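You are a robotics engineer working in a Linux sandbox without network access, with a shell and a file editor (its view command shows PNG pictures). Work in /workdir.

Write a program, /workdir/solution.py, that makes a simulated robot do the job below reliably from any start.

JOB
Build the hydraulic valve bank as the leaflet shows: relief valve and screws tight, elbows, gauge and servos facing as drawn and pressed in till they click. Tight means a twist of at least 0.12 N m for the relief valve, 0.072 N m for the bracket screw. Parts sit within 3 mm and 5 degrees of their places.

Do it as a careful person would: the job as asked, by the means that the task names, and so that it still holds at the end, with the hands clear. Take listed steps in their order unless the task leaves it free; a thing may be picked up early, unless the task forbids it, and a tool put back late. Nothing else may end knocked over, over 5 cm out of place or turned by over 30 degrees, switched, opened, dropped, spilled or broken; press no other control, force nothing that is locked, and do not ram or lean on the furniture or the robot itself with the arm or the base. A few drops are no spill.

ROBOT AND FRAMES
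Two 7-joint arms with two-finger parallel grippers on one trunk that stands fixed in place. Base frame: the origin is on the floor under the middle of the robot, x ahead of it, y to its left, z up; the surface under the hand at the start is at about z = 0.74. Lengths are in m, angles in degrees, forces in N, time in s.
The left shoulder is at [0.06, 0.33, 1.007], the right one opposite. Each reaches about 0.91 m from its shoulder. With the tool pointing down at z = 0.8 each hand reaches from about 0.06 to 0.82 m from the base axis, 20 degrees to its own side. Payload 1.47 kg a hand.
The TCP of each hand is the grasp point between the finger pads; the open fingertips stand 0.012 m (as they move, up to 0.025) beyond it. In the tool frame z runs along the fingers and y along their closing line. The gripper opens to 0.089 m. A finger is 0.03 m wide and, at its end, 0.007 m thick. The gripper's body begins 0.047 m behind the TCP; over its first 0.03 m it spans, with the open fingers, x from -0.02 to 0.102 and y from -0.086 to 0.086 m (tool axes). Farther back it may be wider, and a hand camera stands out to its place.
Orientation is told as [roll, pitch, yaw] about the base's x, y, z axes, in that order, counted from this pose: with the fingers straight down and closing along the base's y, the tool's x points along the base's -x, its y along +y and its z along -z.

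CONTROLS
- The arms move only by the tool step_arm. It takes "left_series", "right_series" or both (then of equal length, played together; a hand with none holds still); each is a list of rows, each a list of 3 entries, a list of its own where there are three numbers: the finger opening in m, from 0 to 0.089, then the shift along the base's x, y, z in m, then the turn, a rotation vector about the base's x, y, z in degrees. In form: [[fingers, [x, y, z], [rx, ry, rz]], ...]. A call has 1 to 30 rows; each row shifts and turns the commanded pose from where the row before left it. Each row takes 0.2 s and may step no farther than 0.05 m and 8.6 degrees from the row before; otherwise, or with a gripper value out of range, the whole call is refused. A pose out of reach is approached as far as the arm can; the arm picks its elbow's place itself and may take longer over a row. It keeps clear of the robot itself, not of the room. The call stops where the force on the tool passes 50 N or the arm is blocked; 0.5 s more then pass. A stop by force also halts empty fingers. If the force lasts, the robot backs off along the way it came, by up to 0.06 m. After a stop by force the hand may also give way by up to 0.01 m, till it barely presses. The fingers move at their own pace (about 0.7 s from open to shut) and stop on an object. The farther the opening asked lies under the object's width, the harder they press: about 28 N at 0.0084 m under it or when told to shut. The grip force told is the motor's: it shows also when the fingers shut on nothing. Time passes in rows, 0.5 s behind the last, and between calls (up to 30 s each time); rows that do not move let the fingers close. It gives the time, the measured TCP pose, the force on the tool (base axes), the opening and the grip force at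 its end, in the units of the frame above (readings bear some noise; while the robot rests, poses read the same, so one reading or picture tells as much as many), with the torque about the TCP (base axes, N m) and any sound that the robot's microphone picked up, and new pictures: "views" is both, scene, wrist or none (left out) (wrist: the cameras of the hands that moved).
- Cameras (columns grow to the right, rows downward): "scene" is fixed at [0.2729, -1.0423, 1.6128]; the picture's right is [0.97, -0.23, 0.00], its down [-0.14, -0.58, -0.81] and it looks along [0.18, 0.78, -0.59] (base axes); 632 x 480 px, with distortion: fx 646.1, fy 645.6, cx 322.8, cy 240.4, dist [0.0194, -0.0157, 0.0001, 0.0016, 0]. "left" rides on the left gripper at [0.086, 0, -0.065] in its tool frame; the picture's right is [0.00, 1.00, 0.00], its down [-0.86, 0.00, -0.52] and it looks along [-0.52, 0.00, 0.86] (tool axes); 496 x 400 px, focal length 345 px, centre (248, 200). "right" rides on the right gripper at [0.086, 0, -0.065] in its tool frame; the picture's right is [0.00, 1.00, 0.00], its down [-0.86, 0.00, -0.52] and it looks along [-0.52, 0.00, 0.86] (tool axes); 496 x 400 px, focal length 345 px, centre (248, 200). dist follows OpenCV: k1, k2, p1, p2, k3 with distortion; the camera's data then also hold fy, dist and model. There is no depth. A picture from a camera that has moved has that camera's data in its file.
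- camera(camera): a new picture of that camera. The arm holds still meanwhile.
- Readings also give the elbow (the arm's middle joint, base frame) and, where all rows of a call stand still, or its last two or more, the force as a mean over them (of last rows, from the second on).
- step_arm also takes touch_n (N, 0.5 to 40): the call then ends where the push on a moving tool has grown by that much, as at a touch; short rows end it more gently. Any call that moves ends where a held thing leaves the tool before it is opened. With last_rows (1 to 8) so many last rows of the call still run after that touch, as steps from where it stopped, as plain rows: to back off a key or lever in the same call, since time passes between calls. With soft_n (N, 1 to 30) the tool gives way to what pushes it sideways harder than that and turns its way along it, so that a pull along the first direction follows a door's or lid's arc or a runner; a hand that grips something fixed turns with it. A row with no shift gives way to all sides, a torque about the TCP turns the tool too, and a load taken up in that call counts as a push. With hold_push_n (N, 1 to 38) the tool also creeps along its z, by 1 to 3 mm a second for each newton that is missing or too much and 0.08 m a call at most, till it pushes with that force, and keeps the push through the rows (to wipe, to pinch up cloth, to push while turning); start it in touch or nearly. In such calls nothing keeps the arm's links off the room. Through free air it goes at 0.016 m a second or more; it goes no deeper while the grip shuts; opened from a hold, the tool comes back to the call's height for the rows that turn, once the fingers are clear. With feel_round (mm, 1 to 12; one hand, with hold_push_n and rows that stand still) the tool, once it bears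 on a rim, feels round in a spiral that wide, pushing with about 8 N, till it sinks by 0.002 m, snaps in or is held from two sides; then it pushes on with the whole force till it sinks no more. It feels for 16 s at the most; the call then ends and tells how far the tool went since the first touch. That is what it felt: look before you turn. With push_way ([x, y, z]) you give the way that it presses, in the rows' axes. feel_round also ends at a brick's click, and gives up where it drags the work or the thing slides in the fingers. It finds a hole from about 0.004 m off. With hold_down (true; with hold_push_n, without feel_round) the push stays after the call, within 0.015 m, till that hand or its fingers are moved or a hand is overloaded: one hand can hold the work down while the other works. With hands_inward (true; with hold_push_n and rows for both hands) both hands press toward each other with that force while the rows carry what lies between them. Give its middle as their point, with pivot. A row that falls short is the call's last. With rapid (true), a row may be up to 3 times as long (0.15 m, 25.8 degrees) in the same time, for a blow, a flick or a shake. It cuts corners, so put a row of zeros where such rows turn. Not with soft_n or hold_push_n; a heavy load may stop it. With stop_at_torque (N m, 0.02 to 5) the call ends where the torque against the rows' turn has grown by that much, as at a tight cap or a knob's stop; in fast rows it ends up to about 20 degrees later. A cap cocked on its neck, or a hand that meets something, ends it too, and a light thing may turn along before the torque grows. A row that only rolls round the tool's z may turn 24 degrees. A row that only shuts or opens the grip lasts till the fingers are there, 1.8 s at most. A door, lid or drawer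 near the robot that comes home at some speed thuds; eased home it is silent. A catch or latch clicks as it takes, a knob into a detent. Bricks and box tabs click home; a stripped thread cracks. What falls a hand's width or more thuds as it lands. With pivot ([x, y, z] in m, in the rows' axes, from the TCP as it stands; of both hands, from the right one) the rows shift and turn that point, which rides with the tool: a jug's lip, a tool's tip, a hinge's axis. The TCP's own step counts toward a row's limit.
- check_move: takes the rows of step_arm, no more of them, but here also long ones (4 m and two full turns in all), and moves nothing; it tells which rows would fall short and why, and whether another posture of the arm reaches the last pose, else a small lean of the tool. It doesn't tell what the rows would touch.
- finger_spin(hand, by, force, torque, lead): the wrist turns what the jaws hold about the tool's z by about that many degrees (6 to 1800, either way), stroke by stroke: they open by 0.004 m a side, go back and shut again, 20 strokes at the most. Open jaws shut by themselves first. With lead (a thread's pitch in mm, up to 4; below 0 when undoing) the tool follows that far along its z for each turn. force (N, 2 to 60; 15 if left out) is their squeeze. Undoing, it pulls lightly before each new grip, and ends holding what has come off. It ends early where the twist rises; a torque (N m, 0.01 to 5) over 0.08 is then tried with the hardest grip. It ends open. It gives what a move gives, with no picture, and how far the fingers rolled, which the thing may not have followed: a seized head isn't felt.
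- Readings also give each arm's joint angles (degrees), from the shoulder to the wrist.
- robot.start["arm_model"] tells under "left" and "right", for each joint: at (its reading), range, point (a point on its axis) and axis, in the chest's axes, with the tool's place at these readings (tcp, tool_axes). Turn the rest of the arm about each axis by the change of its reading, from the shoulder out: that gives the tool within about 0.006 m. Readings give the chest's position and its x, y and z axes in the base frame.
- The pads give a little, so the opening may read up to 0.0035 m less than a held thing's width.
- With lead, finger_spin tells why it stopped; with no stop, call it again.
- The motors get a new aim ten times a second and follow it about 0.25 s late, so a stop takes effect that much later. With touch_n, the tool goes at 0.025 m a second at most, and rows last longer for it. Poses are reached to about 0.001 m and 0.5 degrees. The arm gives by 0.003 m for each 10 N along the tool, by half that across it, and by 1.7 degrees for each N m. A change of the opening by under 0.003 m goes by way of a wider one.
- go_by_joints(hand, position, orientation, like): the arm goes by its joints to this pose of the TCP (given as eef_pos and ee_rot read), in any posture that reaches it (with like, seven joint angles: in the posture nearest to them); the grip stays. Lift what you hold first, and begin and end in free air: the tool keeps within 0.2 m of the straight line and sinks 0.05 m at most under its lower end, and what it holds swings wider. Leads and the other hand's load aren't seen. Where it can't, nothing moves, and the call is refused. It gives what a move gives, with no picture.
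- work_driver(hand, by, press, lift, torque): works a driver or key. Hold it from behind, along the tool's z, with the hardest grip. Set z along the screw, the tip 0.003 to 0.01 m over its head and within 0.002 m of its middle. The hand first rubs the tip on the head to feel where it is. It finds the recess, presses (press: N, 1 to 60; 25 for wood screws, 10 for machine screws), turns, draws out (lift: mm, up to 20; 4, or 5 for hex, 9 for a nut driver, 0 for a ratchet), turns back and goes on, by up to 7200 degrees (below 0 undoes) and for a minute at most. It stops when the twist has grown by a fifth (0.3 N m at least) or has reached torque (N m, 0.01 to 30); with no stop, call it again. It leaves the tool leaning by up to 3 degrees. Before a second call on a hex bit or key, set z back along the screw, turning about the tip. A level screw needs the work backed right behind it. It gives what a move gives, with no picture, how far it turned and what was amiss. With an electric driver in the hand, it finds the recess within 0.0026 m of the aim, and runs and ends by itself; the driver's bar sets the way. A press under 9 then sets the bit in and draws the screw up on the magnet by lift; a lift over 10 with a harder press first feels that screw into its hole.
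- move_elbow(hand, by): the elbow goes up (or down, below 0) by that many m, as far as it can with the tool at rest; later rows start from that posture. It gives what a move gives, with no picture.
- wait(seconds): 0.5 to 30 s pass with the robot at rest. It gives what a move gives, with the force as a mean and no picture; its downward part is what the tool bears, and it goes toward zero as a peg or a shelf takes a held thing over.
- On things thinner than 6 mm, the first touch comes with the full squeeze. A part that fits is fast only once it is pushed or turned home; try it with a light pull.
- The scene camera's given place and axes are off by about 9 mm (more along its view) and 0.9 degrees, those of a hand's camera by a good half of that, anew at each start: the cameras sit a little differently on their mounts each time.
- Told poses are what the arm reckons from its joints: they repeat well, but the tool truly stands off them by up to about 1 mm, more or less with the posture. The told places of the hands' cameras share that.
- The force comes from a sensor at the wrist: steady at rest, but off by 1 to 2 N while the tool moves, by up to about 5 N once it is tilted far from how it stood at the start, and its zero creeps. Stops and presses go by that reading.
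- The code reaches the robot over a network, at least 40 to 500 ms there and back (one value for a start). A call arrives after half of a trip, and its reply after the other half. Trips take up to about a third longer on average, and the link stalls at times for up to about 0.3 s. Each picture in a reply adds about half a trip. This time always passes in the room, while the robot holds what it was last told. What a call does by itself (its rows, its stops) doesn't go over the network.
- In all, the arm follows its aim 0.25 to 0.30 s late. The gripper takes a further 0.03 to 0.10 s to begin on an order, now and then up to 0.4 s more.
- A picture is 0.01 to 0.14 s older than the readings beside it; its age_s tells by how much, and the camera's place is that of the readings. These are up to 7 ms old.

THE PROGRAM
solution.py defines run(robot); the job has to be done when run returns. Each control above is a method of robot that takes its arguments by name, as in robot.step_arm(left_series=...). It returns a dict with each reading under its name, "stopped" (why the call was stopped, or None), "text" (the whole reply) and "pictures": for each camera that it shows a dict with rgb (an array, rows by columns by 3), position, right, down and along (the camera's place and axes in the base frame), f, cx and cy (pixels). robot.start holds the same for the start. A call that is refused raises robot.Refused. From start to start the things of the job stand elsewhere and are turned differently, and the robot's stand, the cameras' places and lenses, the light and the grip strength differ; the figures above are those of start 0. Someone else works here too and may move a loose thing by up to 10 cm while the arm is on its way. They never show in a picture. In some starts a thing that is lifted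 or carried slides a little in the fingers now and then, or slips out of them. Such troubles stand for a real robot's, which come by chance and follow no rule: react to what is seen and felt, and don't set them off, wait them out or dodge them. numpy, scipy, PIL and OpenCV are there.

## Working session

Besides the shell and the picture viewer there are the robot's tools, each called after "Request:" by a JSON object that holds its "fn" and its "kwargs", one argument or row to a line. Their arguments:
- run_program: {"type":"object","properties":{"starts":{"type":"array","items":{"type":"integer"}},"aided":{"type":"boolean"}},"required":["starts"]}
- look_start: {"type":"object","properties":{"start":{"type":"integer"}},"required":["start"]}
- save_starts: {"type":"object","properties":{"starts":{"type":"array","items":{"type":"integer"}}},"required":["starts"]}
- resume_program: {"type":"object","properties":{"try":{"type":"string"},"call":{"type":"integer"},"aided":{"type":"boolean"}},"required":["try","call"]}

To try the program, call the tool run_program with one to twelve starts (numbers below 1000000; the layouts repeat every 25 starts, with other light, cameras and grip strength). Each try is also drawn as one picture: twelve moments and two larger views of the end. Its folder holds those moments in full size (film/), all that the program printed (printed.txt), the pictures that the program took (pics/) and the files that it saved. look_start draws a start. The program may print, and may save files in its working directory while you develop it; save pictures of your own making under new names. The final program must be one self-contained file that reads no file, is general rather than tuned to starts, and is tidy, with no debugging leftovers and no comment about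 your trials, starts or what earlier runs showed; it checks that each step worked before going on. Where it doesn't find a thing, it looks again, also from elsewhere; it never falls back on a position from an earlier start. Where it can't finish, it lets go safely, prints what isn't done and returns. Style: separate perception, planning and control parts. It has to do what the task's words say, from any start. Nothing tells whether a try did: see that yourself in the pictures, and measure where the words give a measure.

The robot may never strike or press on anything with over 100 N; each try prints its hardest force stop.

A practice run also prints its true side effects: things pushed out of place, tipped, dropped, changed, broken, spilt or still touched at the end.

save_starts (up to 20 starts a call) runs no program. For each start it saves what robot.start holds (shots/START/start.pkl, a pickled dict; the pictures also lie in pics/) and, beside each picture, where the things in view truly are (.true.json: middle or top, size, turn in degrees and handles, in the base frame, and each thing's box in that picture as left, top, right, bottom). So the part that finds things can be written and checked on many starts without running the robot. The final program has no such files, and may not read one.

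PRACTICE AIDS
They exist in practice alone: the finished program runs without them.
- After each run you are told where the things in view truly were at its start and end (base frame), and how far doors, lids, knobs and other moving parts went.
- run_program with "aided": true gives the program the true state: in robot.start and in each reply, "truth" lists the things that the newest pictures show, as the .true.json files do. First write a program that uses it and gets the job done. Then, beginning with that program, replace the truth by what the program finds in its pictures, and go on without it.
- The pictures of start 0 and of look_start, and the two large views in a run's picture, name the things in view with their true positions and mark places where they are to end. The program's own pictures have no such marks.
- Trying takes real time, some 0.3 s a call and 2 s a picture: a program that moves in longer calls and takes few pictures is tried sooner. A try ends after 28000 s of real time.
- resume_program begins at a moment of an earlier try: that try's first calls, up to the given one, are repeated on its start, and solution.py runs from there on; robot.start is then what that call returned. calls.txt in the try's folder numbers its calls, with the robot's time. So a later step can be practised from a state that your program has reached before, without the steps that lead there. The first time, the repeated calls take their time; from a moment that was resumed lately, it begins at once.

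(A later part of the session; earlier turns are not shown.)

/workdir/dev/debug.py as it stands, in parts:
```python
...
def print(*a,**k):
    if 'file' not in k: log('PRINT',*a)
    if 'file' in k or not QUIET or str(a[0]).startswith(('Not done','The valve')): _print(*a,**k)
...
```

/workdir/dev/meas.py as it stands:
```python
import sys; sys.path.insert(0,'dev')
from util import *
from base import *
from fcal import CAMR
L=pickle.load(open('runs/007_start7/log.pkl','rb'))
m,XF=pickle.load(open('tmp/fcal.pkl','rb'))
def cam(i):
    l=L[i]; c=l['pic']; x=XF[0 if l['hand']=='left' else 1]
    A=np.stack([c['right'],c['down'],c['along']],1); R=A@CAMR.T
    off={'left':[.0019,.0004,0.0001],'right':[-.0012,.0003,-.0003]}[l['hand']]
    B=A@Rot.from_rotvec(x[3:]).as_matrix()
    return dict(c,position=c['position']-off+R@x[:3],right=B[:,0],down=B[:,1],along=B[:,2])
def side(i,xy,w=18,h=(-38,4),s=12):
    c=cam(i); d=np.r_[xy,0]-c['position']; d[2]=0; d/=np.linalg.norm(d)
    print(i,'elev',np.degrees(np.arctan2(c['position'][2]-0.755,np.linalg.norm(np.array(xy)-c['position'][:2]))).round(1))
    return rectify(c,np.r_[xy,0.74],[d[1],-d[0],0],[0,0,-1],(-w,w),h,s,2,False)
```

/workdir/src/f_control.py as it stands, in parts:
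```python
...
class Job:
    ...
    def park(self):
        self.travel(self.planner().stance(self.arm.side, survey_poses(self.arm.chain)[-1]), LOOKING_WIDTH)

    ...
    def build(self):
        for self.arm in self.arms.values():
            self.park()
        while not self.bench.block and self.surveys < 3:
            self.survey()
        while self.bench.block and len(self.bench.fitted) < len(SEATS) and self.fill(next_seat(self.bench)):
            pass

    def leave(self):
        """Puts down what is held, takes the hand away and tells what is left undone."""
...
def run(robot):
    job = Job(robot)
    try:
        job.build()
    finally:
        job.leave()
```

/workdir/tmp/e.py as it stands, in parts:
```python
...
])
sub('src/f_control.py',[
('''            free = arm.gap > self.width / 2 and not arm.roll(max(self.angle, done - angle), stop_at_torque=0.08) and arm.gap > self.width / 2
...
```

```bash
cd /workdir && grep -n "Refused\|except \|suppress\|^class \|^def \|^# " solution.py | head -220; sed -n 1595,1950p solution.py
```

```text
19:# ======================================================================================
20:# Geometry
21:# ======================================================================================
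29:def turn(axis, degrees):
36:def pose(rotation=np.eye(3), position=(0, 0, 0)):
44:def shifted(poses, by):
48:def inverse(poses):
53:def apply(poses, points):
59:def norm(vectors):
63:def unit(vectors):
67:def rotvec(rotation):
71:def angle_between(a, b):
75:def heading(vector):
79:def wrap(degrees):
83:def pointed(rotation, way=Z):
88:# ======================================================================================
89:# Models of the things
90:# ======================================================================================
95:class Solid:
116:def box(xs, ys, zs, colour, axes=np.eye(3)):
121:def rod(radius, zs, colour, at=(0, 0), axes=np.eye(3)):
126:class Shape:
183:class Kind:
259:class Seat:
266:def row(kind, y, z):
284:def finger_reach(gap):
289:def finger_solids(gap):
309:# ======================================================================================
310:# Perception
311:# ======================================================================================
313:# Each material's log(red/green), log(green/blue) and log(brightness) against the bench's: mean, spread, share.
344:def sample(image, pixels):
351:def lookup(image, pixels):
358:def log_colour(rgb, scale=1.0):
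363:def material_odds(tints):
378:class Camera:
443:class View:
613:def refine(shape, where, views, play, axes=np.eye(3), reaches=(6, 4, 4, 0, 0, 0)):
643:def search(shape, poses, views, shifts, keep):
661:class Thing:
674:def shift_between(thing, other):
679:def plan_cells(points, cell=PLAN_CELL):
684:def on_plan(view, image, height):
695:def votes(views, image_of, height):
701:def blurred(plan, radius):
705:def bench_outline(views):
713:def filled(outline):
717:def furniture_heights(views, outline, unknown):
741:def without_fringes(heights, things):
748:def resting(kind, ups, step, floor=0):
757:def leans(kind):
765:def best_views(views, point, most=4):
776:def isolation(kind, where, views):
783:def weigh(kind, where, views, apart=True):
796:def fit_at(kind, spot, views, floors, hints):
819:def settled(thing):
830:def support_of(thing):
834:def find(kind, count, views, area, floors=(), hints=()):
855:def follow(thing, views, play, reach=(6, 6), axes=np.eye(3), apart=False):
868:def faced(thing, views):
878:def read_dot(servo, views):
890:def read_dial(gauge, views):
910:def find_tipped(part, view):
920:def find_held(part, view):
935:def find_seated(kind, seat_pose, views):
949:class Workbench:
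1047:# ======================================================================================
1048:# Planning
1049:# ======================================================================================
1051:class Mishap(Exception):
1056:class Fitting:
1090:# Where a part may sit on the pads: across the finger, and how far behind its tip.
1095:class Hold:
1103:def hold_at(middle, axis, width, slant, across, behind):
1112:def skin_of(kind):
1117:def holds_for(kind):
1131:def rough_holds(thing):
1150:def fingertip_contacts():
1159:def hand_points(width):
1166:def turned_about(kind, where):
1174:def rests_for(thing, rough):
1182:class Chain:
1253:class Obstacles:
1300:class Stance:
1307:def camera_at(eye, bearing, pitch):
1313:def survey_poses(chain, again=0):
1323:class Planner:
1447:        with contextlib.suppress(Mishap):
1580:def leaning_side(servo):
1585:def next_seat(bench):
1595:def parts_for(seat, bench):
1602:# ======================================================================================
1603:# Control
1604:# ======================================================================================
1612:class NoWay(Mishap):
1616:class Slip(Mishap):
1620:class Askew(Mishap):
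1624:class Arm:
1679:        except self.robot.Refused:
1774:class Screwing:
1824:class LowScrewing(Screwing):
1869:class Job:
1896:            with contextlib.suppress(NoWay):
1919:                with contextlib.suppress(Mishap):
2071:        except Mishap:
2173:            except Mishap as mishap:
2195:            with contextlib.suppress(Mishap):
2204:def run(robot):
def parts_for(seat, bench):
    """The loose parts that would do for a seat, the best first."""
    way = -np.sign(sum(other.place[0] for other in [seat, *bench.fitted] if other.kind is SERVO))
    return sorted((thing for thing in bench.loose if thing.kind is seat.kind), key=lambda thing: (
        thing.failures, way * leaning_side(thing), norm(thing.middle - bench.seat_pose(seat)[:3, 3])))


# ======================================================================================
# Control
# ======================================================================================

LOOKING_WIDTH = 60 * MM
RETREAT = 45 * MM
MOST_STEPS = 40
PROBES = [0 * X, *turn(Z, np.arange(0, 720, 120) + [0, 0, 0, 60, 60, 60]) @ X * 1.4 * MM, *turn(Z, np.arange(0, 1080, 108)) @ X * 2.6 * MM]


class NoWay(Mishap):
    """The robot does not go the way that was planned."""


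class Slip(Mishap):
    """The held part has left the fingers."""


class Askew(Mishap):
    """The part in a seat has to be taken out and fitted anew."""


class Arm:
    """One arm with its gripper and its camera."""

    def __init__(self, robot, side):
        self.robot, self.side = robot, side
        self.chain, self.camera = Chain(robot.start, side), Camera()
        self.held = None  # the part between the fingers, with its pose in the tool's frame
        self.hold = None
        self.clicked = False  # the last thing heard was a part going home
        self.note(robot.start)
        self.opening = min(self.gap, 0.089)

    @property
    def stance(self):
        return Stance(self.side, self.tool, self.joints)

    def note(self, reply, may_stop=False):
        """Takes in a reply's readings, and tells whether the call was stopped."""
        rotation = Rotation.from_euler("xyz", reply[f"{self.side}_ee_rot"], degrees=True).as_matrix()
        self.tool = pose(rotation @ TOOL_DOWN, reply[f"{self.side}_eef_pos"])
        self.joints, self.gap = np.array(reply[f"{self.side}_joint angles"]), reply[f"{self.side}_finger_gap"]
        self.push, self.stopped = reply[f"{self.side}_force"][2], reply.get("stopped") or ""
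        self.listen(reply)
        if self.held and self.gap < 2 * MM:
            self.held = None
            raise Slip("the part has slipped out of the fingers")
        if self.stopped and not may_stop:
            raise Mishap(self.stopped)
        return bool(self.stopped)

    def listen(self, reply):
        for sound in re.findall(r"\b(snap|click|pop)\b", reply.get("text", "").partition("heard")[2]):
            self.clicked = sound != "pop"

    def steps(self, shift, twist, count, **options):
        """Shifts and turns the tool in equal rows, and tells whether it was stopped on the way."""
        row = [float(self.opening), np.divide(shift, count).tolist(), np.divide(twist, count).tolist()]
        return any(self.note(self.robot.step_arm(**{f"{self.side}_series": [row] * min(30, left)}, **options), bool(options))
                   for left in range(count, 0, -30))

    def move(self, goal, stride=0.025, **options):
        """Goes straight to a pose."""
        shift, twist = goal[:3, 3] - self.tool[:3, 3], np.degrees(rotvec(goal[:3, :3] @ self.tool[:3, :3].T))
        return self.steps(shift, twist, int(max(norm(shift) / stride, norm(twist) / 6)) + 1, **options)

    def rise(self, height, stride=0.015, **options):
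        return self.move(shifted(self.tool, height * Z), stride, **options)

    def swing(self, joints, splits=4):
        """Goes by the joints to a posture; in shorter legs, where the robot finds no way at once."""
        tool = self.chain.forward(joints[None])[0][0]
        angles = Rotation.from_matrix(tool[:3, :3] @ TOOL_DOWN).as_euler("xyz", degrees=True)
        try:
            self.note(self.robot.go_by_joints(hand=self.side, position=tool[:3, 3].tolist(), orientation=angles.tolist(),
                                              like=joints.tolist()))
        except self.robot.Refused:
            if not splits:
                raise NoWay("there is no free way for the arm") from None
            self.swing((self.joints + joints) / 2, splits - 1)
            self.swing(joints, splits - 1)

    def set_fingers(self, opening):
        if abs(opening - self.opening) > MM:
            self.opening = opening
            self.steps((0, 0, 0), (0, 0, 0), 1)

    def picture(self):
        reply = self.robot.camera(camera=self.side)
        self.listen(reply)
        return View(self.camera, reply["pictures"][self.side], self.tool, self.gap)

    def look(self):
        """A view without the held part, whose pose in the fingers is checked first."""
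        view = self.picture().develop()
        if not self.held:
            return view
        before, self.held.pose = self.held.pose, find_held(self.held, view)
        if norm(rotvec(self.held.pose[:3, :3] @ before[:3, :3].T)) > np.radians(6):
            raise Mishap("the part has tipped in the fingers")
        return view.behind(self.held.kind.shape, self.tool @ self.held.pose)

    def calibrate(self):
        views = []
        for opening in (0.02, 0.05, 0.089):
            self.set_fingers(opening)
            views.append(self.picture())
        self.camera.calibrate(views)

    def come_down(self, goal):
        """Lowers the open hand to a pose from over it."""
        if self.move(shifted(goal, 16 * MM * Z), 5 * MM, touch_n=6) or (
                self.move(goal, 2 * MM, touch_n=4) and self.tool[2, 3] > goal[2, 3] + 2 * MM):
            raise Mishap("the fingers met something on their way down")
        if not self.stopped and norm(goal[:3, 3] - self.tool[:3, 3]) > 0.6 * MM:
            self.move(goal, touch_n=4)

    def grip(self, width, rough=False):
        self.set_fingers(0)
        if self.gap < 2 * MM or not (rough or -4 * MM < self.gap - width < 2 * MM):
            self.set_fingers(width + PLAY)
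            raise Mishap("the fingers did not shut squarely on the part")

    def take(self, part, hold):
        """Comes down on a part and shuts the fingers on it. Returns it with its pose in the tool's frame."""
        goal = part.pose @ hold.tool
        self.come_down(goal)
        short = apply(inverse(self.tool), goal[:3, 3]) * [1, 0, 1]
        self.grip(hold.width, hold.rough)
        return Thing(part.kind, shifted(inverse(hold.tool), short))

    def wrest(self, angle):
        """Turns the gripped part about the vertical, bearing down so that what it stands in stays put."""
        if angle:
            self.touch_down(6)
            self.steps((0, 0, 0), angle * Z, 8, pivot=(self.tool[:3, :3] @ self.held.middle).tolist())

    def let_go(self, width):
        self.held = None
        self.set_fingers(width + PLAY)
        self.rise(RETREAT)

    def roll(self, angle, step=20, **options):
        """Turns the hand about its own axis, counter-clockwise as seen from above."""
        return self.steps((0, 0, 0), -angle * self.tool[:3, 2], int(abs(angle) / step) + 1, **options)

    def touch_down(self, force):
        self.rise(-18 * MM, MM, touch_n=force)

    def pull(self, height):
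        """Lifts the gripped part a little, and tells whether its seat holds it fast."""
        before = self.push
        self.rise(height)
        return self.push < min(before, 0) - 1.8

    def unseat(self):
        """Draws the gripped part a little way out of its seat."""
        for _ in range(6):
            if not (self.pull(3.5 * MM) or self.clicked):
                return
            self.touch_down(6)
        raise Mishap("the part does not come loose")

    def press_in(self):
        """Presses a part home. If no click is heard, a light pull tells whether it is fast."""
        self.touch_down(14)
        if not self.clicked:
            self.clicked = self.pull(1.5 * MM)
            self.touch_down(20)


class Screwing:
    """The strokes by which a hand, open round a part's head, runs it down its thread and tightens it."""

    FREE_TURN = 1000  # degrees that the relief valve goes before it nears its seat

    def __init__(self, arm, width, angle):
        self.arm, self.width, self.angle, self.short = arm, width, angle, max(angle / 2, -44)
        self.start, self.first_roll = arm.tool, arm.joints[6]

    def gripped(self):
        return self.arm.gap > self.width / 2

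    def go_back(self):
        self.arm.set_fingers(self.width + PLAY)
        self.arm.rise(self.start[2, 3] - self.arm.tool[2, 3])
        self.arm.roll(np.copysign(self.arm.joints[6] - self.first_roll, -self.angle))
        self.arm.move(self.start)

    def spin(self, angle):
        """Long, quick strokes, till the part has gone so far or holds back."""
        arm = self.arm
        for done in np.arange(0, angle, -self.angle):
            arm.set_fingers(0)
            free = self.gripped() and not arm.roll(max(self.angle, done - angle), stop_at_torque=0.08) and self.gripped()
            self.go_back()
            if not free:
                break

    def run_down(self):
        self.spin(self.FREE_TURN)

    def meets(self, twist):
        """Turns the gripped part slowly, and tells whether it met a twist."""
        arm = self.arm
        return arm.roll(self.short, 3, stop_at_torque=twist) and "torque grew" in arm.stopped and self.gripped()

    def resists(self, twist):
        """One tightening stroke. Bearing down keeps the block from turning."""
        self.arm.grip(self.width)
        self.arm.rise(-2.5 * MM)
        met = self.meets(twist)
        self.go_back()
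        return met

    def tighten(self, most, least):
        """Tells whether the part has come tight. Weak fingers never feel the full twist, so less is asked with each stroke."""
        self.run_down()
        return any(self.resists(most / 2) and any(map(self.resists, np.linspace(most, least, 7))) for _ in range(8))


class LowScrewing(Screwing):
    """Strokes for a bracket screw. The fingertips only hold its head firmly where they touch the plate."""

    HEAD, LEAD = 4 * MM, 0.8 * MM
    LEANING, CAUGHT = 7 * MM, 4 * MM  # a head over the one is askew; under the other, the thread has taken

    def __init__(self, arm, width, angle):
        arm.touch_down(3)
        self.plate = arm.tool[2, 3] - finger_reach(arm.gap)
        arm.rise(1.5 * MM)
        super().__init__(arm, width, angle)

    def head_height(self):
        """How far the head stands over the plate, as the shut fingertips feel it."""
        arm = self.arm
        arm.rise(15 * MM)
        arm.set_fingers(0)
        arm.touch_down(3)
        height = arm.tool[2, 3] - finger_reach(0) - self.plate - self.HEAD
        arm.rise(2 * MM)
        return height

    def run_down(self):
        for highest in [self.LEANING] * 2 + [self.CAUGHT] * 5:
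            height = self.head_height()
            if height > highest:
                raise Askew("the screw has not found its hole")
            self.go_back()
            if height < MM:
                for _ in np.arange(-110, height / self.LEAD * 360, -2 * self.short):
                    self.resists(0.04)
                return
            self.spin(800 if height > self.CAUGHT else height / self.LEAD * 360 + 270)
        raise Mishap("the screw does not go down")

    def resists(self, twist):
        """One tightening stroke. The pads slip on so small a head before it comes to harm, and draw it tighter as they do."""
        self.arm.touch_down(3)
        self.arm.grip(self.width)
        met = self.meets(twist)
        self.arm.roll(self.short, 3)
        self.go_back()
        return met


class Job:
    """Fills the seats one by one. One arm works at a time; the other waits at its side of the bench."""

    def __init__(self, robot):
        self.robot = robot
        self.arms = {side: Arm(robot, side) for side in ("left", "right")}
        self.arm = self.arms["right"]
        self.bench = Workbench()
        self.surveys = self.setbacks = self.detours = 0
        self.attempts = 0      # at picking a part up, since one last worked
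        self.placed = None     # the part that stands in the seat in hand
        self.fast = False      # it has clicked or come tight
        self.lost_at = None    # where a part was when it went missing

    def planner(self, moved=None):
        return Planner(self.bench, {side: arm.chain for side, arm in self.arms.items()}, moved, self.setbacks, self.detours)

    # Getting about

    def travel(self, goal, width):
        """Takes an arm to a stance over whatever is in the way. It arrives with its fingers open for a width."""
        if goal.side != self.arm.side:
            self.park()
            self.arm = self.arms[goal.side]
        arm, planner = self.arm, self.planner()
        load = apply(arm.held.pose, arm.held.kind.shape.corners) if arm.held else np.zeros((1, 3))
        for lowest in (0, 0.16, 0.27):
            with contextlib.suppress(NoWay):
                via, postures = planner.route(arm.stance, goal, width, load, lowest)
                if norm(via[:3, 3] - arm.tool[:3, 3]) > 2 * MM:
                    arm.move(via)
                arm.set_fingers(0 if arm.held else width + PLAY)
                for joints in postures:
                    arm.swing(joints)
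                if norm(goal.tool[:3, 3] - arm.tool[:3, 3]) > 8 * MM:
                    arm.move(goal.tool)
                return
        raise Mishap("there is no free way for the arm")

    def park(self):
        self.travel(self.planner().stance(self.arm.side, survey_poses(self.arm.chain)[-1]), LOOKING_WIDTH)

    # Looking

    def survey(self):
        """Looks the whole bench over with both cameras."""
        views, planner = [], self.planner()
        for side in sorted(self.arms, key=lambda name: name != self.arm.side):
            own = []
            for tool in survey_poses(self.arms[side].chain, self.surveys):
                with contextlib.suppress(Mishap):
                    self.travel(planner.stance(side, tool), 0.089 - PLAY)
                    if not (own or self.surveys):
                        self.arm.calibrate()
                    own.append(self.arm.picture())
            if not self.surveys:
                self.arm.camera.learn_bench(own)
            views += [view.develop() for view in own]
        self.surveys += 1
        self.bench.survey(views)

    def inspect(self, point, distance=0.15, earlier=()):
        """Two views of a place from different sides, counting an earlier one."""
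        views = list(earlier)
        while len(views) < 2:
            arms = [self.arm] + [arm for arm in self.arms.values() if arm is not self.arm and not (views or self.arm.held)]
            self.travel(self.planner().viewpoint(point, distance, {arm.side: arm.joints for arm in arms}, views), LOOKING_WIDTH)
            views.append(self.arm.look())
        return views

    def examine(self, part):
        """Finds out from close by how a part lies."""
        views = self.inspect(part.middle, 0.13 + part.kind.shape.radius)
        for found in self.search_anew(part, views):
            found.sure, found.failures = norm(found.middle - part.middle) < 0.04, part.failures
        if self.lost_at is not None:
            raise Mishap(f"the {part.kind.name} is not where it was")

    def search_anew(self, part, views):
        self.bench.loose.remove(part)
        found = self.bench.search(part.kind, views, [part.pose])
        self.lost_at = None if found else part.middle
```

```bash
cd /workdir && cp src/f_control.py tmp/f_control_053.py && python - <<'EOF'
p='src/f_control.py'
s=open(p).read()
def sub(a,b):
    global s
    assert s.count(a)==1,(a,s.count(a))
    s=s.replace(a,b)
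sub("MOST_STEPS = 40","MOST_STEPS = 60")
sub("""        for self.arm in self.arms.values():
            self.park()
""","""        for self.arm in self.arms.values():
            with contextlib.suppress(Mishap):
                self.park()
""")
sub("""        job.build()
    finally:
        job.leave()""","""        job.build()
    except Exception as error:  # whatever goes wrong, the hands are emptied and taken away
        print(f"The work cannot go on: {error!r}")
    job.leave()""")
open(p,'w').write(s)
EOF
python dev/build.py final && diff tmp/solution_053.py solution.py; python -m py_compile solution.py && echo compiled; python -m pyflakes solution.py 2>/dev/null; grep -n "open(\|pickle\|truth\|DEBUG\|debug" solution.py
```

```text
2211 lines
1608c1608
< MOST_STEPS = 40
---
> MOST_STEPS = 60
2186c2186,2187
<             self.park()
---
>             with contextlib.suppress(Mishap):
>                 self.park()
2208,2209c2209,2211
<     finally:
<         job.leave()
---
>     except Exception as error:  # whatever goes wrong, the hands are emptied and taken away
>         print(f"The work cannot go on: {error!r}")
>     job.leave()
compiled
```

Request:
{"fn": "run_program", "kwargs": {
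  "starts": [168,170,171,172,173,158,169,177,180,162]
}}

```text
start 168: the program ran to its end; ended at 5414 s after 2871 calls; force stops 0; side effects: none; picture: runs/054_start168/film.png
truly, at the start (base frame, m): valve block middle [0.604, -0.127, 0.767], turned -90.0 degrees; valve spool middle [0.596, 0.256, 0.756], turned -109.0 degrees; shaft coupling middle [0.778, 0.126, 0.748], turned -166.0 degrees; valve spool middle [0.464, 0.14, 0.756], turned 94.0 degrees; shaft coupling middle [0.518, 0.21, 0.748], turned -79.0 degrees; valve spool middle [0.784, -0.036, 0.756], turned 131.0 degrees; shaft coupling middle [0.489, -0.199, 0.748], turned 9.0 degrees; servo plate middle [0.728, -0.085, 0.754], turned -93.0 degrees; valve servo middle [0.495, 0.274, 0.747], turned -22.0 degrees; valve servo middle [0.581, 0.099, 0.747], turned -121.0 degrees; valve servo middle [0.508, -0.085, 0.747], turned 42.0 degrees; red elbow middle [0.777, -0.148, 0.746], turned -120.0 degrees; blue elbow middle [0.682, -0.139, 0.746], turned -2.0 degrees; pressure gauge middle [0.472, -0.002, 0.754], turned -137.0 degrees; relief valve middle [0.53, -0.212, 0.754], turned -103.0 degrees; bracket screw middle [0.451, -0.357, 0.748], turned -68.0 degrees
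truly, at the end (base frame, m): valve block middle [0.601, -0.127, 0.767], turned -93.0 degrees; shaft coupling middle [0.61, -0.128, 0.78], turned -139.0 degrees; valve spool middle [0.613, -0.092, 0.761], turned 143.0 degrees; shaft coupling middle [0.612, -0.092, 0.78], turned 11.0 degrees; servo plate middle [0.619, -0.129, 0.794], turned -94.0 degrees; valve servo middle [0.495, 0.274, 0.747], turned -22.0 degrees; valve servo middle [0.581, 0.099, 0.747], turned -121.0 degrees; valve servo middle [0.508, -0.085, 0.747], turned 42.0 degrees; red elbow middle [0.572, -0.065, 0.766], turned -93.0 degrees; blue elbow middle [0.565, -0.186, 0.766], turned -94.0 degrees; pressure gauge middle [0.574, -0.105, 0.766], turned -94.0 degrees; relief valve middle [0.572, -0.147, 0.767], turned -131.0 degrees; bracket screw middle [0.627, -0.062, 0.794], turned -92.0 degrees; quick coupler middle [0.521, -0.674, 0.756], turned -100.0 degrees; lifting magnet middle [0.52, -0.775, 0.762], turned -90.0 degrees; breaker attachment middle [0.647, -0.746, 0.756], turned -35.0 degrees
truly, parts that move: way bar (green end pushed in: it drives in; red: o slides from -5 (shut) to 5 (open) mm: 5 at the start, 5 to 5 on the way, 5 at the end
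bracket screw 1: the fingers met something on their way down
bracket screw 1: the screw has not found its hole
bracket screw 1: the part has tipped in the fingers
bracket screw 1: the fingers did not shut squarely on the part
bracket screw 1: the bracket screw 1 is not in its seat
bracket screw 1: the bracket screw is not where it was
bracket screw 1: the bracket screw 1 can't be made out
bracket screw 1: the bracket screw 1 is not in its seat
bracket screw 1: the bracket screw is not where it was
bracket screw 1: the bracket screw is not where it was
bracket screw 2: the bracket screw is not where it was
bracket screw 2: the bracket screw is not where it was
bracket screw 2: the bracket screw is not where it was
bracket screw 2: the bracket screw is not where it was
bracket screw 2: the bracket screw is not where it was
bracket screw 2: the bracket screw is not where it was
bracket screw 2: the bracket screw is not where it was
Not done: bracket screw 2, servo 1, servo 2, servo 3

start 170: the program ran to its end; ended at 1949 s after 1066 calls; force stops 0; side effects: none; picture: runs/054_start170/film.png
truly, at the start (base frame, m): valve block middle [0.604, -0.05, 0.767], turned -90.0 degrees; valve spool middle [0.582, 0.216, 0.747], turned 96.0 degrees; shaft coupling middle [0.627, 0.057, 0.748], turned 15.0 degrees; valve spool middle [0.743, 0.073, 0.756], turned 20.0 degrees; shaft coupling middle [0.731, 0.141, 0.748], turned -15.0 degrees; valve spool middle [0.553, 0.306, 0.756], turned -92.0 degrees; shaft coupling middle [0.525, 0.264, 0.748], turned -166.0 degrees; servo plate middle [0.733, -0.032, 0.754], turned -89.0 degrees; valve servo middle [0.511, -0.104, 0.747], turned -33.0 degrees; valve servo middle [0.493, -0.003, 0.747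], turned 138.0 degrees; valve servo middle [0.691, 0.285, 0.747], turned 82.0 degrees; blue elbow middle [0.578, -0.147, 0.746], turned 116.0 degrees; pressure gauge middle [0.783, -0.147, 0.754], turned 137.0 degrees; bracket screw middle [0.662, -0.154, 0.748], turned -99.0 degrees; electric cross screwdriver middle [0.737, -0.27, 0.899], turned -90.0 degrees; cross screwdriver middle [0.738, -0.354, 0.841], turned -90.0 degrees
truly, at the end (base frame, m): valve block middle [0.605, -0.05, 0.767], turned -94.0 degrees; valve spool middle [0.617, -0.015, 0.761], turned 119.0 degrees; servo plate middle [0.623, -0.051, 0.794], turned -94.0 degrees; valve servo middle [0.625, -0.015, 0.802], turned -94.0 degrees; valve servo middle [0.619, -0.087, 0.802], turned -94.0 degrees; valve servo middle [0.622, -0.051, 0.802], turned -94.0 degrees; red elbow middle [0.577, 0.013, 0.766], turned -94.0 degrees; blue elbow middle [0.568, -0.108, 0.766], turned -94.0 degrees; pressure gauge middle [0.579, -0.027, 0.766], turned -95.0 degrees; relief valve middle [0.575, -0.069, 0.767], turned -145.0 degrees; bracket screw middle [0.632, 0.015, 0.794], turned 41.0 degrees; quick coupler middle [0.521, -0.624, 0.756], turned -100.0 degrees; lifting magnet middle [0.52, -0.725, 0.762], turned -90.0 degrees; breaker attachment middle [0.647, -0.696, 0.756], turned -35.0 degrees
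truly, parts that move: way bar (green end pushed in: it drives in; red: o slides from -5 (shut) to 5 (open) mm: 5 at the start, 5 to 5 on the way, 5 at the end
servo 3: the fingers met something on their way down
The valve bank is built.

start 171: the program ran to its end; ended at 1529 s after 921 calls; force stops 0; side effects: none; picture: runs/054_start171/film.png
truly, at the start (base frame, m): valve block middle [0.553, -0.039, 0.767], turned -82.0 degrees; valve spool middle [0.398, 0.234, 0.756], turned 108.0 degrees; shaft coupling middle [0.417, -0.048, 0.748], turned -176.0 degrees; valve spool middle [0.521, 0.107, 0.756], turned 15.0 degrees; shaft coupling middle [0.421, -0.101, 0.748], turned 121.0 degrees; valve spool middle [0.662, 0.291, 0.756], turned 35.0 degrees; shaft coupling middle [0.751, 0.051, 0.748], turned 47.0 degrees; servo plate middle [0.663, -0.022, 0.754], turned -85.0 degrees; valve servo middle [0.546, 0.25, 0.747], turned -177.0 degrees; valve servo middle [0.489, 0.32, 0.747], turned 33.0 degrees; valve servo middle [0.584, 0.331, 0.747], turned -121.0 degrees; red elbow middle [0.587, -0.37, 0.746], turned -37.0 degrees; blue elbow middle [0.449, -0.042, 0.746], turned -151.0 degrees; pressure gauge middle [0.739, -0.124, 0.754], turned 48.0 degrees; relief valve middle [0.415, -0.177, 0.754], turned 23.0 degrees; bracket screw middle [0.5, -0.391, 0.748], turned 33.0 degrees
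truly, at the end (base frame, m): valve block middle [0.552, -0.038, 0.767], turned -86.0 degrees; valve spool middle [0.559, -0.001, 0.761], turned -129.0 degrees; servo plate middle [0.569, -0.036, 0.794], turned -86.0 degrees; valve servo middle [0.571, -0.072, 0.802], turned -86.0 degrees; valve servo middle [0.568, -0.036, 0.802], turned -86.0 degrees; valve servo middle [0.565, 0.0, 0.802], turned -86.0 degrees; red elbow middle [0.515, 0.021, 0.766], turned -87.0 degrees; blue elbow middle [0.524, -0.101, 0.766], turned -85.0 degrees; pressure gauge middle [0.522, -0.019, 0.766], turned -86.0 degrees; relief valve middle [0.525, -0.061, 0.767], turned 25.0 degrees; bracket screw middle [0.569, 0.031, 0.794], turned -43.0 degrees; quick coupler middle [0.471, -0.624, 0.756], turned -100.0 degrees; lifting magnet middle [0.47, -0.725, 0.762], turned -90.0 degrees; breaker attachment middle [0.597, -0.696, 0.756], turned -35.0 degrees
The valve bank is built.

start 172: the program ran to its end; ended at 1946 s after 1154 calls; force stops 0; side effects: none; picture: runs/054_start172/film.png
truly, at the start (base frame, m): valve block middle [0.554, -0.05, 0.767], turned -90.0 degrees; valve spool middle [0.415, 0.103, 0.756], turned 179.0 degrees; shaft coupling middle [0.422, 0.234, 0.748], turned 137.0 degrees; valve spool middle [0.657, 0.293, 0.756], turned -133.0 degrees; shaft coupling middle [0.58, 0.345, 0.748], turned -155.0 degrees; valve spool middle [0.447, -0.146, 0.756], turned -85.0 degrees; shaft coupling middle [0.75, -0.096, 0.748], turned -155.0 degrees; servo plate middle [0.66, -0.01, 0.754], turned -99.0 degrees; valve servo middle [0.462, 0.052, 0.747], turned -72.0 degrees; valve servo middle [0.539, 0.124, 0.747], turned -34.0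 degrees; valve servo middle [0.71, 0.163, 0.747], turned 120.0 degrees; red elbow middle [0.446, -0.358, 0.746], turned 122.0 degrees; blue elbow middle [0.434, -0.345, 0.746], turned -93.0 degrees; pressure gauge middle [0.422, -0.203, 0.754], turned -98.0 degrees; relief valve middle [0.5, -0.429, 0.754], turned 47.0 degrees; bracket screw middle [0.616, -0.134, 0.748], turned 112.0 degrees
truly, at the end (base frame, m): valve block middle [0.555, -0.054, 0.767], turned -92.0 degrees; valve spool middle [0.564, -0.054, 0.761], turned 41.0 degrees; shaft coupling middle [0.564, -0.054, 0.78], turned 115.0 degrees; valve spool middle [0.563, -0.09, 0.761], turned -139.0 degrees; shaft coupling middle [0.563, -0.089, 0.78], turned 74.0 degrees; valve spool middle [0.566, -0.018, 0.761], turned 147.0 degrees; shaft coupling middle [0.566, -0.018, 0.78], turned -119.0 degrees; servo plate middle [0.572, -0.054, 0.794], turned -92.0 degrees; valve servo middle [0.57, -0.09, 0.802], turned -92.0 degrees; valve servo middle [0.571, -0.054, 0.802], turned -92.0 degrees; valve servo middle [0.573, -0.018, 0.802], turned -92.0 degrees; red elbow middle [0.524, 0.009, 0.766], turned -92.0 degrees; blue elbow middle [0.52, -0.113, 0.766], turned -93.0 degrees; pressure gauge middle [0.527, -0.032, 0.766], turned -93.0 degrees; relief valve middle [0.526, -0.074, 0.767], turned 107.0 degrees; bracket screw middle [0.579, 0.012, 0.794], turned 49.0 degrees
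red elbow: the fingers met something on their way down
bracket screw 1: the fingers met something on their way down
bracket screw 1: the fingers met something on their way down
bracket screw 1: the fingers met something on their way down
bracket screw 2: the bracket screw is not where it was
The valve bank is built.

start 173: the program ran to its end; ended at 2013 s after 1001 calls; force stops 0; side effects: none; picture: runs/054_start173/film.png
truly, at the start (base frame, m): valve block middle [0.604, 0.042, 0.767], turned 8.0 degrees; valve spool middle [0.523, 0.12, 0.756], turned -17.0 degrees; shaft coupling middle [0.783, 0.383, 0.748], turned -128.0 degrees; valve spool middle [0.764, 0.267, 0.756], turned 46.0 degrees; shaft coupling middle [0.612, 0.157, 0.748], turned -97.0 degrees; valve spool middle [0.531, 0.173, 0.756], turned -119.0 degrees; shaft coupling middle [0.572, 0.403, 0.748], turned 5.0 degrees; servo plate middle [0.79, 0.045, 0.754], turned -79.0 degrees; valve servo middle [0.639, 0.407, 0.747], turned 150.0 degrees; valve servo middle [0.812, 0.207, 0.747], turned -138.0 degrees; valve servo middle [0.752, 0.331, 0.757], turned -87.0 degrees; red elbow middle [0.622, -0.073, 0.746], turned -4.0 degrees; blue elbow middle [0.515, -0.062, 0.746], turned -120.0 degrees; pressure gauge middle [0.827, -0.073, 0.754], turned -39.0 degrees; relief valve middle [0.591, -0.288, 0.754], turned 46.0 degrees; bracket screw middle [0.521, -0.163, 0.748], turned 120.0 degrees
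truly, at the end (base frame, m): valve block middle [0.605, 0.041, 0.767], turned 2.0 degrees; valve spool middle [0.568, 0.049, 0.761], turned -153.0 degrees; valve spool middle [0.64, 0.052, 0.761], turned 114.0 degrees; valve spool middle [0.604, 0.051, 0.761], turned -146.0 degrees; servo plate middle [0.604, 0.058, 0.794], turned 2.0 degrees; valve servo middle [0.568, 0.056, 0.802], turned 2.0 degrees; valve servo middle [0.604, 0.057, 0.802], turned 2.0 degrees; valve servo middle [0.64, 0.059, 0.802], turned 3.0 degrees; red elbow middle [0.545, 0.006, 0.766], turned 3.0 degrees; blue elbow middle [0.667, 0.011, 0.766], turned 2.0 degrees; pressure gauge middle [0.585, 0.012, 0.766], turned 3.0 degrees; relief valve middle [0.627, 0.014, 0.767], turned -2.0 degrees; bracket screw middle [0.671, 0.065, 0.794], turned -125.0 degrees; bracket screw middle [0.537, 0.06, 0.794], turned -60.0 degrees; lifting magnet middle [0.57, -0.625, 0.762], turned -90.0 degrees; quick coupler middle [0.571, -0.524, 0.756], turned -100.0 degrees
The valve bank is built.

start 158: the program ran to its end; ended at 1826 s after 1058 calls; force stops 0; side effects: none; picture: runs/054_start158/film.png
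truly, at the start (base frame, m): valve block middle [0.542, -0.022, 0.767], turned 79.0 degrees; valve spool middle [0.425, 0.173, 0.756], turned -62.0 degrees; shaft coupling middle [0.64, 0.064, 0.748], turned 59.0 degrees; valve spool middle [0.438, 0.302, 0.756], turned 144.0 degrees; shaft coupling middle [0.7, 0.2, 0.748], turned 38.0 degrees; valve spool middle [0.5, 0.308, 0.756], turned -103.0 degrees; shaft coupling middle [0.513, -0.146, 0.748], turned -100.0 degrees; servo plate middle [0.672, -0.044, 0.754], turned -92.0 degrees; valve servo middle [0.594, 0.336, 0.747], turned -113.0 degrees; valve servo middle [0.549, 0.179, 0.747], turned -46.0 degrees; valve servo middle [0.675, 0.278, 0.747], turned 107.0 degrees; red elbow middle [0.53, -0.294, 0.746], turned 170.0 degrees; blue elbow middle [0.694, -0.168, 0.746], turned 52.0 degrees; pressure gauge middle [0.41, -0.043, 0.754], turned 67.0 degrees; relief valve middle [0.436, -0.405, 0.754], turned 143.0 degrees; bracket screw middle [0.487, -0.38, 0.748], turned 177.0 degrees
truly, at the end (base frame, m): valve block middle [0.541, -0.017, 0.767], turned 77.0 degrees; servo plate middle [0.525, -0.013, 0.794], turned 77.0 degrees; valve servo middle [0.518, -0.049, 0.802], turned 77.0 degrees; valve servo middle [0.534, 0.021, 0.802], turned 77.0 degrees; valve servo middle [0.526, -0.014, 0.802], turned 77.0 degrees; red elbow middle [0.56, -0.084, 0.766], turned 76.0 degrees; blue elbow middle [0.587, 0.035, 0.766], turned 77.0 degrees; pressure gauge middle [0.564, -0.044, 0.766], turned 78.0 degrees; relief valve middle [0.574, -0.003, 0.767], turned 119.0 degrees; bracket screw middle [0.536, 0.053, 0.794], turned 71.0 degrees; bracket screw middle [0.505, -0.078, 0.794], turned -78.0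 degrees; quick coupler middle [0.471, -0.624, 0.756], turned -100.0 degrees; lifting magnet middle [0.47, -0.725, 0.762], turned -90.0 degrees; breaker attachment middle [0.597, -0.696, 0.756], turned -35.0 degrees; cross screwdriver middle [0.631, -0.341, 0.841], turned -92.0 degrees
truly, parts that move: electric cross screwdriver shaft turns from 0 (shut) to 360 (open) degrees: 0 at the start, 0 to 0 on the way, 0 at the end
relief valve: the fingers did not shut squarely on the part
The valve bank is built.

start 169: the program ran to its end; ended at 1898 s after 1170 calls; force stops 0; side effects: none; picture: runs/054_start169/film.png
truly, at the start (base frame, m): valve block middle [0.658, 0.013, 0.767], turned 87.0 degrees; valve spool middle [0.783, 0.256, 0.756], turned -22.0 degrees; shaft coupling middle [0.794, 0.158, 0.748], turned -85.0 degrees; valve spool middle [0.505, -0.004, 0.756], turned 109.0 degrees; shaft coupling middle [0.63, 0.153, 0.748], turned 71.0 degrees; valve spool middle [0.526, 0.337, 0.756], turned -5.0 degrees; shaft coupling middle [0.589, -0.056, 0.748], turned 8.0 degrees; servo plate middle [0.806, -0.032, 0.754], turned -99.0 degrees; valve servo middle [0.797, 0.096, 0.747], turned -42.0 degrees; valve servo middle [0.543, 0.057, 0.747], turned 52.0 degrees; valve servo middle [0.568, -0.004, 0.747], turned -168.0 degrees; red elbow middle [0.525, -0.15, 0.746], turned 86.0 degrees; blue elbow middle [0.626, -0.305, 0.746], turned -44.0 degrees; pressure gauge middle [0.511, -0.319, 0.754], turned -135.0 degrees; relief valve middle [0.598, -0.369, 0.754], turned -158.0 degrees; bracket screw middle [0.499, 0.129, 0.748], turned -152.0 degrees
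truly, at the end (base frame, m): valve block middle [0.662, 0.015, 0.767], turned 82.0 degrees; valve spool middle [0.653, 0.016, 0.761], turned 76.0 degrees; valve spool middle [0.648, -0.019, 0.761], turned 171.0 degrees; valve spool middle [0.658, 0.052, 0.761], turned 3.0 degrees; servo plate middle [0.645, 0.017, 0.794], turned 83.0 degrees; valve servo middle [0.641, -0.018, 0.802], turned 82.0 degrees; valve servo middle [0.651, 0.053, 0.802], turned 82.0 degrees; valve servo middle [0.646, 0.017, 0.802], turned 82.0 degrees; red elbow middle [0.687, -0.05, 0.766], turned 82.0 degrees; blue elbow middle [0.703, 0.071, 0.766], turned 82.0 degrees; pressure gauge middle [0.688, -0.01, 0.766], turned 83.0 degrees; relief valve middle [0.693, 0.032, 0.767], turned -119.0 degrees; bracket screw middle [0.65, 0.084, 0.794], turned -171.0 degrees; bracket screw middle [0.632, -0.049, 0.794], turned -106.0 degrees; quick coupler middle [0.571, -0.574, 0.756], turned -100.0 degrees; lifting magnet middle [0.57, -0.675, 0.762], turned -90.0 degrees
bracket screw 2: the bracket screw is not where it was
bracket screw 2: the screw has not found its hole
servo 1: the fingers met something on their way down
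servo 1: the fingers met something on their way down
The valve bank is built.

start 177: the program ran to its end; ended at 1716 s after 990 calls; force stops 0; side effects: none; picture: runs/054_start177/film.png
truly, at the start (base frame, m): valve block middle [0.55, -0.067, 0.767], turned -112.0 degrees; valve spool middle [0.662, 0.279, 0.756], turned 44.0 degrees; shaft coupling middle [0.726, 0.232, 0.748], turned 123.0 degrees; valve spool middle [0.664, 0.06, 0.756], turned -101.0 degrees; shaft coupling middle [0.539, 0.317, 0.748], turned -32.0 degrees; valve spool middle [0.667, 0.182, 0.756], turned 133.0 degrees; shaft coupling middle [0.549, 0.204, 0.748], turned -43.0 degrees; servo plate middle [0.692, -0.07, 0.754], turned -108.0 degrees; valve servo middle [0.731, 0.168, 0.747], turned -161.0 degrees; valve servo middle [0.539, 0.134, 0.747], turned -47.0 degrees; valve servo middle [0.427, -0.063, 0.747], turned 81.0 degrees; red elbow middle [0.508, -0.372, 0.746], turned -147.0 degrees; blue elbow middle [0.546, -0.366, 0.746], turned -141.0 degrees; pressure gauge middle [0.407, -0.384, 0.754], turned 116.0 degrees; relief valve middle [0.515, -0.326, 0.754], turned -17.0 degrees; bracket screw middle [0.607, 0.066, 0.748], turned 4.0 degrees
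truly, at the end (base frame, m): valve block middle [0.548, -0.073, 0.767], turned -117.0 degrees; valve spool middle [0.54, -0.109, 0.761], turned -137.0 degrees; shaft coupling middle [0.557, -0.077, 0.78], turned 169.0 degrees; valve spool middle [0.573, -0.045, 0.761], turned -108.0 degrees; shaft coupling middle [0.54, -0.109, 0.78], turned 121.0 degrees; valve spool middle [0.557, -0.077, 0.761], turned -135.0 degrees; shaft coupling middle [0.573, -0.045, 0.78], turned 53.0 degrees; servo plate middle [0.564, -0.081, 0.794], turned -117.0 degrees; valve servo middle [0.579, -0.048, 0.802], turned -118.0 degrees; valve servo middle [0.563, -0.08, 0.802], turned -117.0 degrees; valve servo middle [0.546, -0.112, 0.802], turned -118.0 degrees; red elbow middle [0.547, -0.003, 0.766], turned -118.0 degrees; blue elbow middle [0.491, -0.112, 0.766], turned -118.0 degrees; pressure gauge middle [0.533, -0.041, 0.766], turned -118.0 degrees; relief valve middle [0.513, -0.078, 0.767], turned 15.0 degrees; bracket screw middle [0.598, -0.023, 0.794], turned -32.0 degrees
The valve bank is built.

start 180: the program ran to its end; ended at 1974 s after 1227 calls; force stops 0; side effects: none; picture: runs/054_start180/film.png
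truly, at the start (base frame, m): valve block middle [0.566, 0.063, 0.767], turned -86.0 degrees; valve spool middle [0.504, 0.379, 0.756], turned 93.0 degrees; shaft coupling middle [0.726, 0.271, 0.748], turned 161.0 degrees; valve spool middle [0.509, 0.296, 0.756], turned 50.0 degrees; shaft coupling middle [0.523, 0.196, 0.748], turned -86.0 degrees; valve spool middle [0.403, -0.003, 0.756], turned -78.0 degrees; shaft coupling middle [0.557, 0.247, 0.748], turned -146.0 degrees; servo plate middle [0.684, -0.008, 0.754], turned -115.0 degrees; valve servo middle [0.437, 0.126, 0.747], turned 29.0 degrees; valve servo middle [0.471, 0.029, 0.747], turned 109.0 degrees; valve servo middle [0.595, 0.429, 0.747], turned 87.0 degrees; red elbow middle [0.41, -0.099, 0.746], turned -56.0 degrees; blue elbow middle [0.511, -0.184, 0.746], turned 60.0 degrees; pressure gauge middle [0.523, -0.31, 0.754], turned 153.0 degrees; relief valve middle [0.522, -0.069, 0.754], turned 36.0 degrees; bracket screw middle [0.485, 0.09, 0.748], turned -110.0 degrees
truly, at the end (base frame, m): valve block middle [0.566, 0.06, 0.767], turned -91.0 degrees; servo plate middle [0.584, 0.06, 0.794], turned -91.0 degrees; valve servo middle [0.583, 0.06, 0.802], turned -90.0 degrees; valve servo middle [0.582, 0.024, 0.802], turned -90.0 degrees; valve servo middle [0.583, 0.096, 0.802], turned -91.0 degrees; red elbow middle [0.534, 0.122, 0.766], turned -90.0 degrees; pressure gauge middle [0.538, 0.082, 0.766], turned -91.0 degrees; relief valve middle [0.537, 0.04, 0.767], turned 43.0 degrees; bracket screw middle [0.588, 0.127, 0.794], turned 123.0 degrees; bracket screw middle [0.587, -0.007, 0.794], turned -125.0 degrees; lifting magnet middle [0.47, -0.625, 0.762], turned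 -90.0 degrees; quick coupler middle [0.471, -0.524, 0.756], turned -100.0 degrees; breaker attachment middle [0.597, -0.596, 0.756], turned -35.0 degrees
blue elbow: there is no way to take hold of the blue elbow
blue elbow: the fingers did not shut squarely on the part
blue elbow: the fingers did not shut squarely on the part
servo plate: the servo plate sits askew
The valve bank is built.

start 162: the program ran to its end; ended at 1789 s after 1040 calls; force stops 0; side effects: none; picture: runs/054_start162/film.png
truly, at the start (base frame, m): valve block middle [0.506, -0.392, 0.767], turned -92.0 degrees; valve spool middle [0.677, -0.127, 0.756], turned -138.0 degrees; shaft coupling middle [0.674, -0.241, 0.748], turned 63.0 degrees; valve spool middle [0.793, -0.252, 0.756], turned 96.0 degrees; shaft coupling middle [0.38, -0.347, 0.748], turned -102.0 degrees; valve spool middle [0.732, -0.458, 0.756], turned -81.0 degrees; shaft coupling middle [0.393, -0.436, 0.748], turned -134.0 degrees; servo plate middle [0.58, -0.51, 0.754], turned -135.0 degrees; valve servo middle [0.877, -0.392, 0.747], turned 157.0 degrees; valve servo middle [0.77, -0.424, 0.747], turned 57.0 degrees; valve servo middle [0.694, -0.407, 0.747], turned -79.0 degrees; red elbow middle [0.597, -0.567, 0.746], turned 140.0 degrees; blue elbow middle [0.279, -0.44, 0.746], turned -77.0 degrees; pressure gauge middle [0.173, -0.617, 0.754], turned -148.0 degrees; relief valve middle [0.505, -0.582, 0.754], turned -85.0 degrees; bracket screw middle [0.414, -0.517, 0.748], turned 47.0 degrees
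truly, at the end (base frame, m): valve block middle [0.505, -0.395, 0.767], turned -94.0 degrees; valve spool middle [0.515, -0.395, 0.761], turned 104.0 degrees; shaft coupling middle [0.512, -0.431, 0.78], turned 10.0 degrees; valve spool middle [0.512, -0.431, 0.761], turned 29.0 degrees; shaft coupling middle [0.518, -0.36, 0.78], turned -123.0 degrees; valve spool middle [0.517, -0.359, 0.761], turned 142.0 degrees; shaft coupling middle [0.515, -0.396, 0.78], turned -155.0 degrees; servo plate middle [0.523, -0.396, 0.794], turned -95.0 degrees; valve servo middle [0.522, -0.396, 0.802], turned -95.0 degrees; valve servo middle [0.519, -0.432, 0.802], turned -95.0 degrees; valve servo middle [0.525, -0.36, 0.802], turned -95.0 degrees; red elbow middle [0.477, -0.331, 0.766], turned -95.0 degrees; blue elbow middle [0.468, -0.453, 0.766], turned -94.0 degrees; pressure gauge middle [0.479, -0.372, 0.766], turned -93.0 degrees; relief valve middle [0.475, -0.414, 0.767], turned 14.0 degrees; bracket screw middle [0.532, -0.33, 0.794], turned 109.0 degrees
spool 1: the spool 1 did not go in
The valve bank is built.
```

```bash
cd /workdir && cp solution.py tmp/solution_054.py && cat tmp/ends.py && cat tmp/ends2.py && head -c 1500 tmp/meas.py && ls runs/054_start168 && ls runs/054_start168/pics | wc -l && python tmp/ends.py 054 && python tmp/ends2.py 054
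```

```text
import glob,json,re,sys,cv2,numpy as np
run=sys.argv[1]; ims=[]
for d in sorted(glob.glob(f'runs/{run}_start*')):
    fs=sorted(glob.glob(d+'/pics/*_left.png')+glob.glob(d+'/pics/*_right.png'),key=lambda f:int(f.split('/')[-1].split('_')[0]))
    im=cv2.imread(fs[-1]); cv2.putText(im,d[-3:],(5,25),0,0.8,(0,0,255),2); ims.append(cv2.resize(im,(480,387)))
for k in range(0,len(ims),6):
    part=ims[k:k+6]; part+=[np.zeros_like(ims[0])]*(-len(part)%3)
    cv2.imwrite(f'tmp/end{k//6}.png',np.vstack([np.hstack(part[i:i+3]) for i in range(0,len(part),3)]))
# for each try: the picture after each screw's tightening (the first camera call after a long run of calls without one)
import glob,sys,cv2,numpy as np
run=sys.argv[1]; ims=[]
for d in sorted(glob.glob(f'runs/{run}_start*')):
    fs=sorted(glob.glob(d+'/pics/*_left.png')+glob.glob(d+'/pics/*_right.png'),key=lambda f:int(f.split('/')[-1].split('_')[0]))
    ns=[int(f.split('/')[-1].split('_')[0]) for f in fs]
    after=[i for i in range(1,len(ns)) if ns[i]-ns[i-1]>100][-2:]
    for i in after:
        im=cv2.imread(fs[i])[:330,40:456].copy(); cv2.putText(im,f'{d[-3:]} #{ns[i]}',(5,25),0,0.8,(0,0,255),2); ims.append(cv2.resize(im,(360,286)))
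ims+=[np.zeros_like(ims[0])]*(-len(ims)%4)
cv2.imwrite('tmp/a.png',np.vstack([np.hstack(ims[i:i+4]) for i in range(0,len(ims),4)]))
import numpy as np
# block x,y,yaw ; parts (name,x,y,z,yaw) as reported at the end of each try
D={
150:((565,-5,-101),"sp 568 -42 761 0;sp 581 29 761 0;sp 575 -7 761 0;pl 583 -8 794 -101;sv 588 27 802 -100;sv 582 -8 802 -100;sv 575 -43 802 -100;re 544 61 766 -101;bl 522 -59 766 -101;ga 541 21 766 -101;rv 534 -20 767 0;sc 599 57 794 0"),
151:((600,-66,-91),"sp 610 -30 761 0;pl 617 -66 794 -91;sv 616 -66 802 -91;sv 616 -102 802 -90;sv 617 -30 802 -91;re 568 -4 766 -90;bl 566 -126 766 -91;ga 572 -44 766 -91;rv 571 -86 767 0;sc 623 1 794 0"),
153:((546,-23,-92),"sp 554 -60 761 0;co 555 -24 780 0;sp 555 -24 761 0;co 555 -60 780 0;sp 556 12 761 0;co 556 12 780 0;pl 563 -24 794 -92;sv 562 -24 802 -92;sv 561 -60 802 -92;sv 563 12 802 -92;re 514 38 766 -92;bl 511 -84 766 -92;ga 518 -2 766 -91;rv 517 -44 767 0"),
154:((658,-38,-96),"sp 667 -38 761 0;co 664 -74 780 0;sp 671 -3 761 0;co 667 -38 780 0;sp 664 -74 761 0;co 671 -3 780 0;pl 675 -39 794 -96;sv 678 -3 802 -96;sv 674 -39 802 -96;sv 670 -75 802 -96;re 631 26 766 -95;bl 619 -95 766 -96;ga 632 -14 766 -96;rv 628 -56 767 0;sc 686 27 794 0"),
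156:((650,-6,-80),"sp 652 31 761 0;pl 667 -3 794 -80;sv 672 -39 802 -80;sv 666 -3 802 -80;sv 660 32 802 -80;re 606 49 766 -80;bl 628 -72 766 -79;ga 618 10 766 -80;rv 625 -31 767 0;sc 659 64 794 0"),
159:((605,-82,-89),"sp 614 -46 761 0;pl 622 -82 794 -89;sv 622 -118 802 -89;sv 621 -82 802 -89;sv 621 -46 802 -89;re 571 -22 766 -89;bl 573 -144 766 -89;ga 576 -61 766 -88;rv 577 -103 767 0;sc 626 -1calls.txt
film
film.png
pics
printed.txt
solution.py
2082
```

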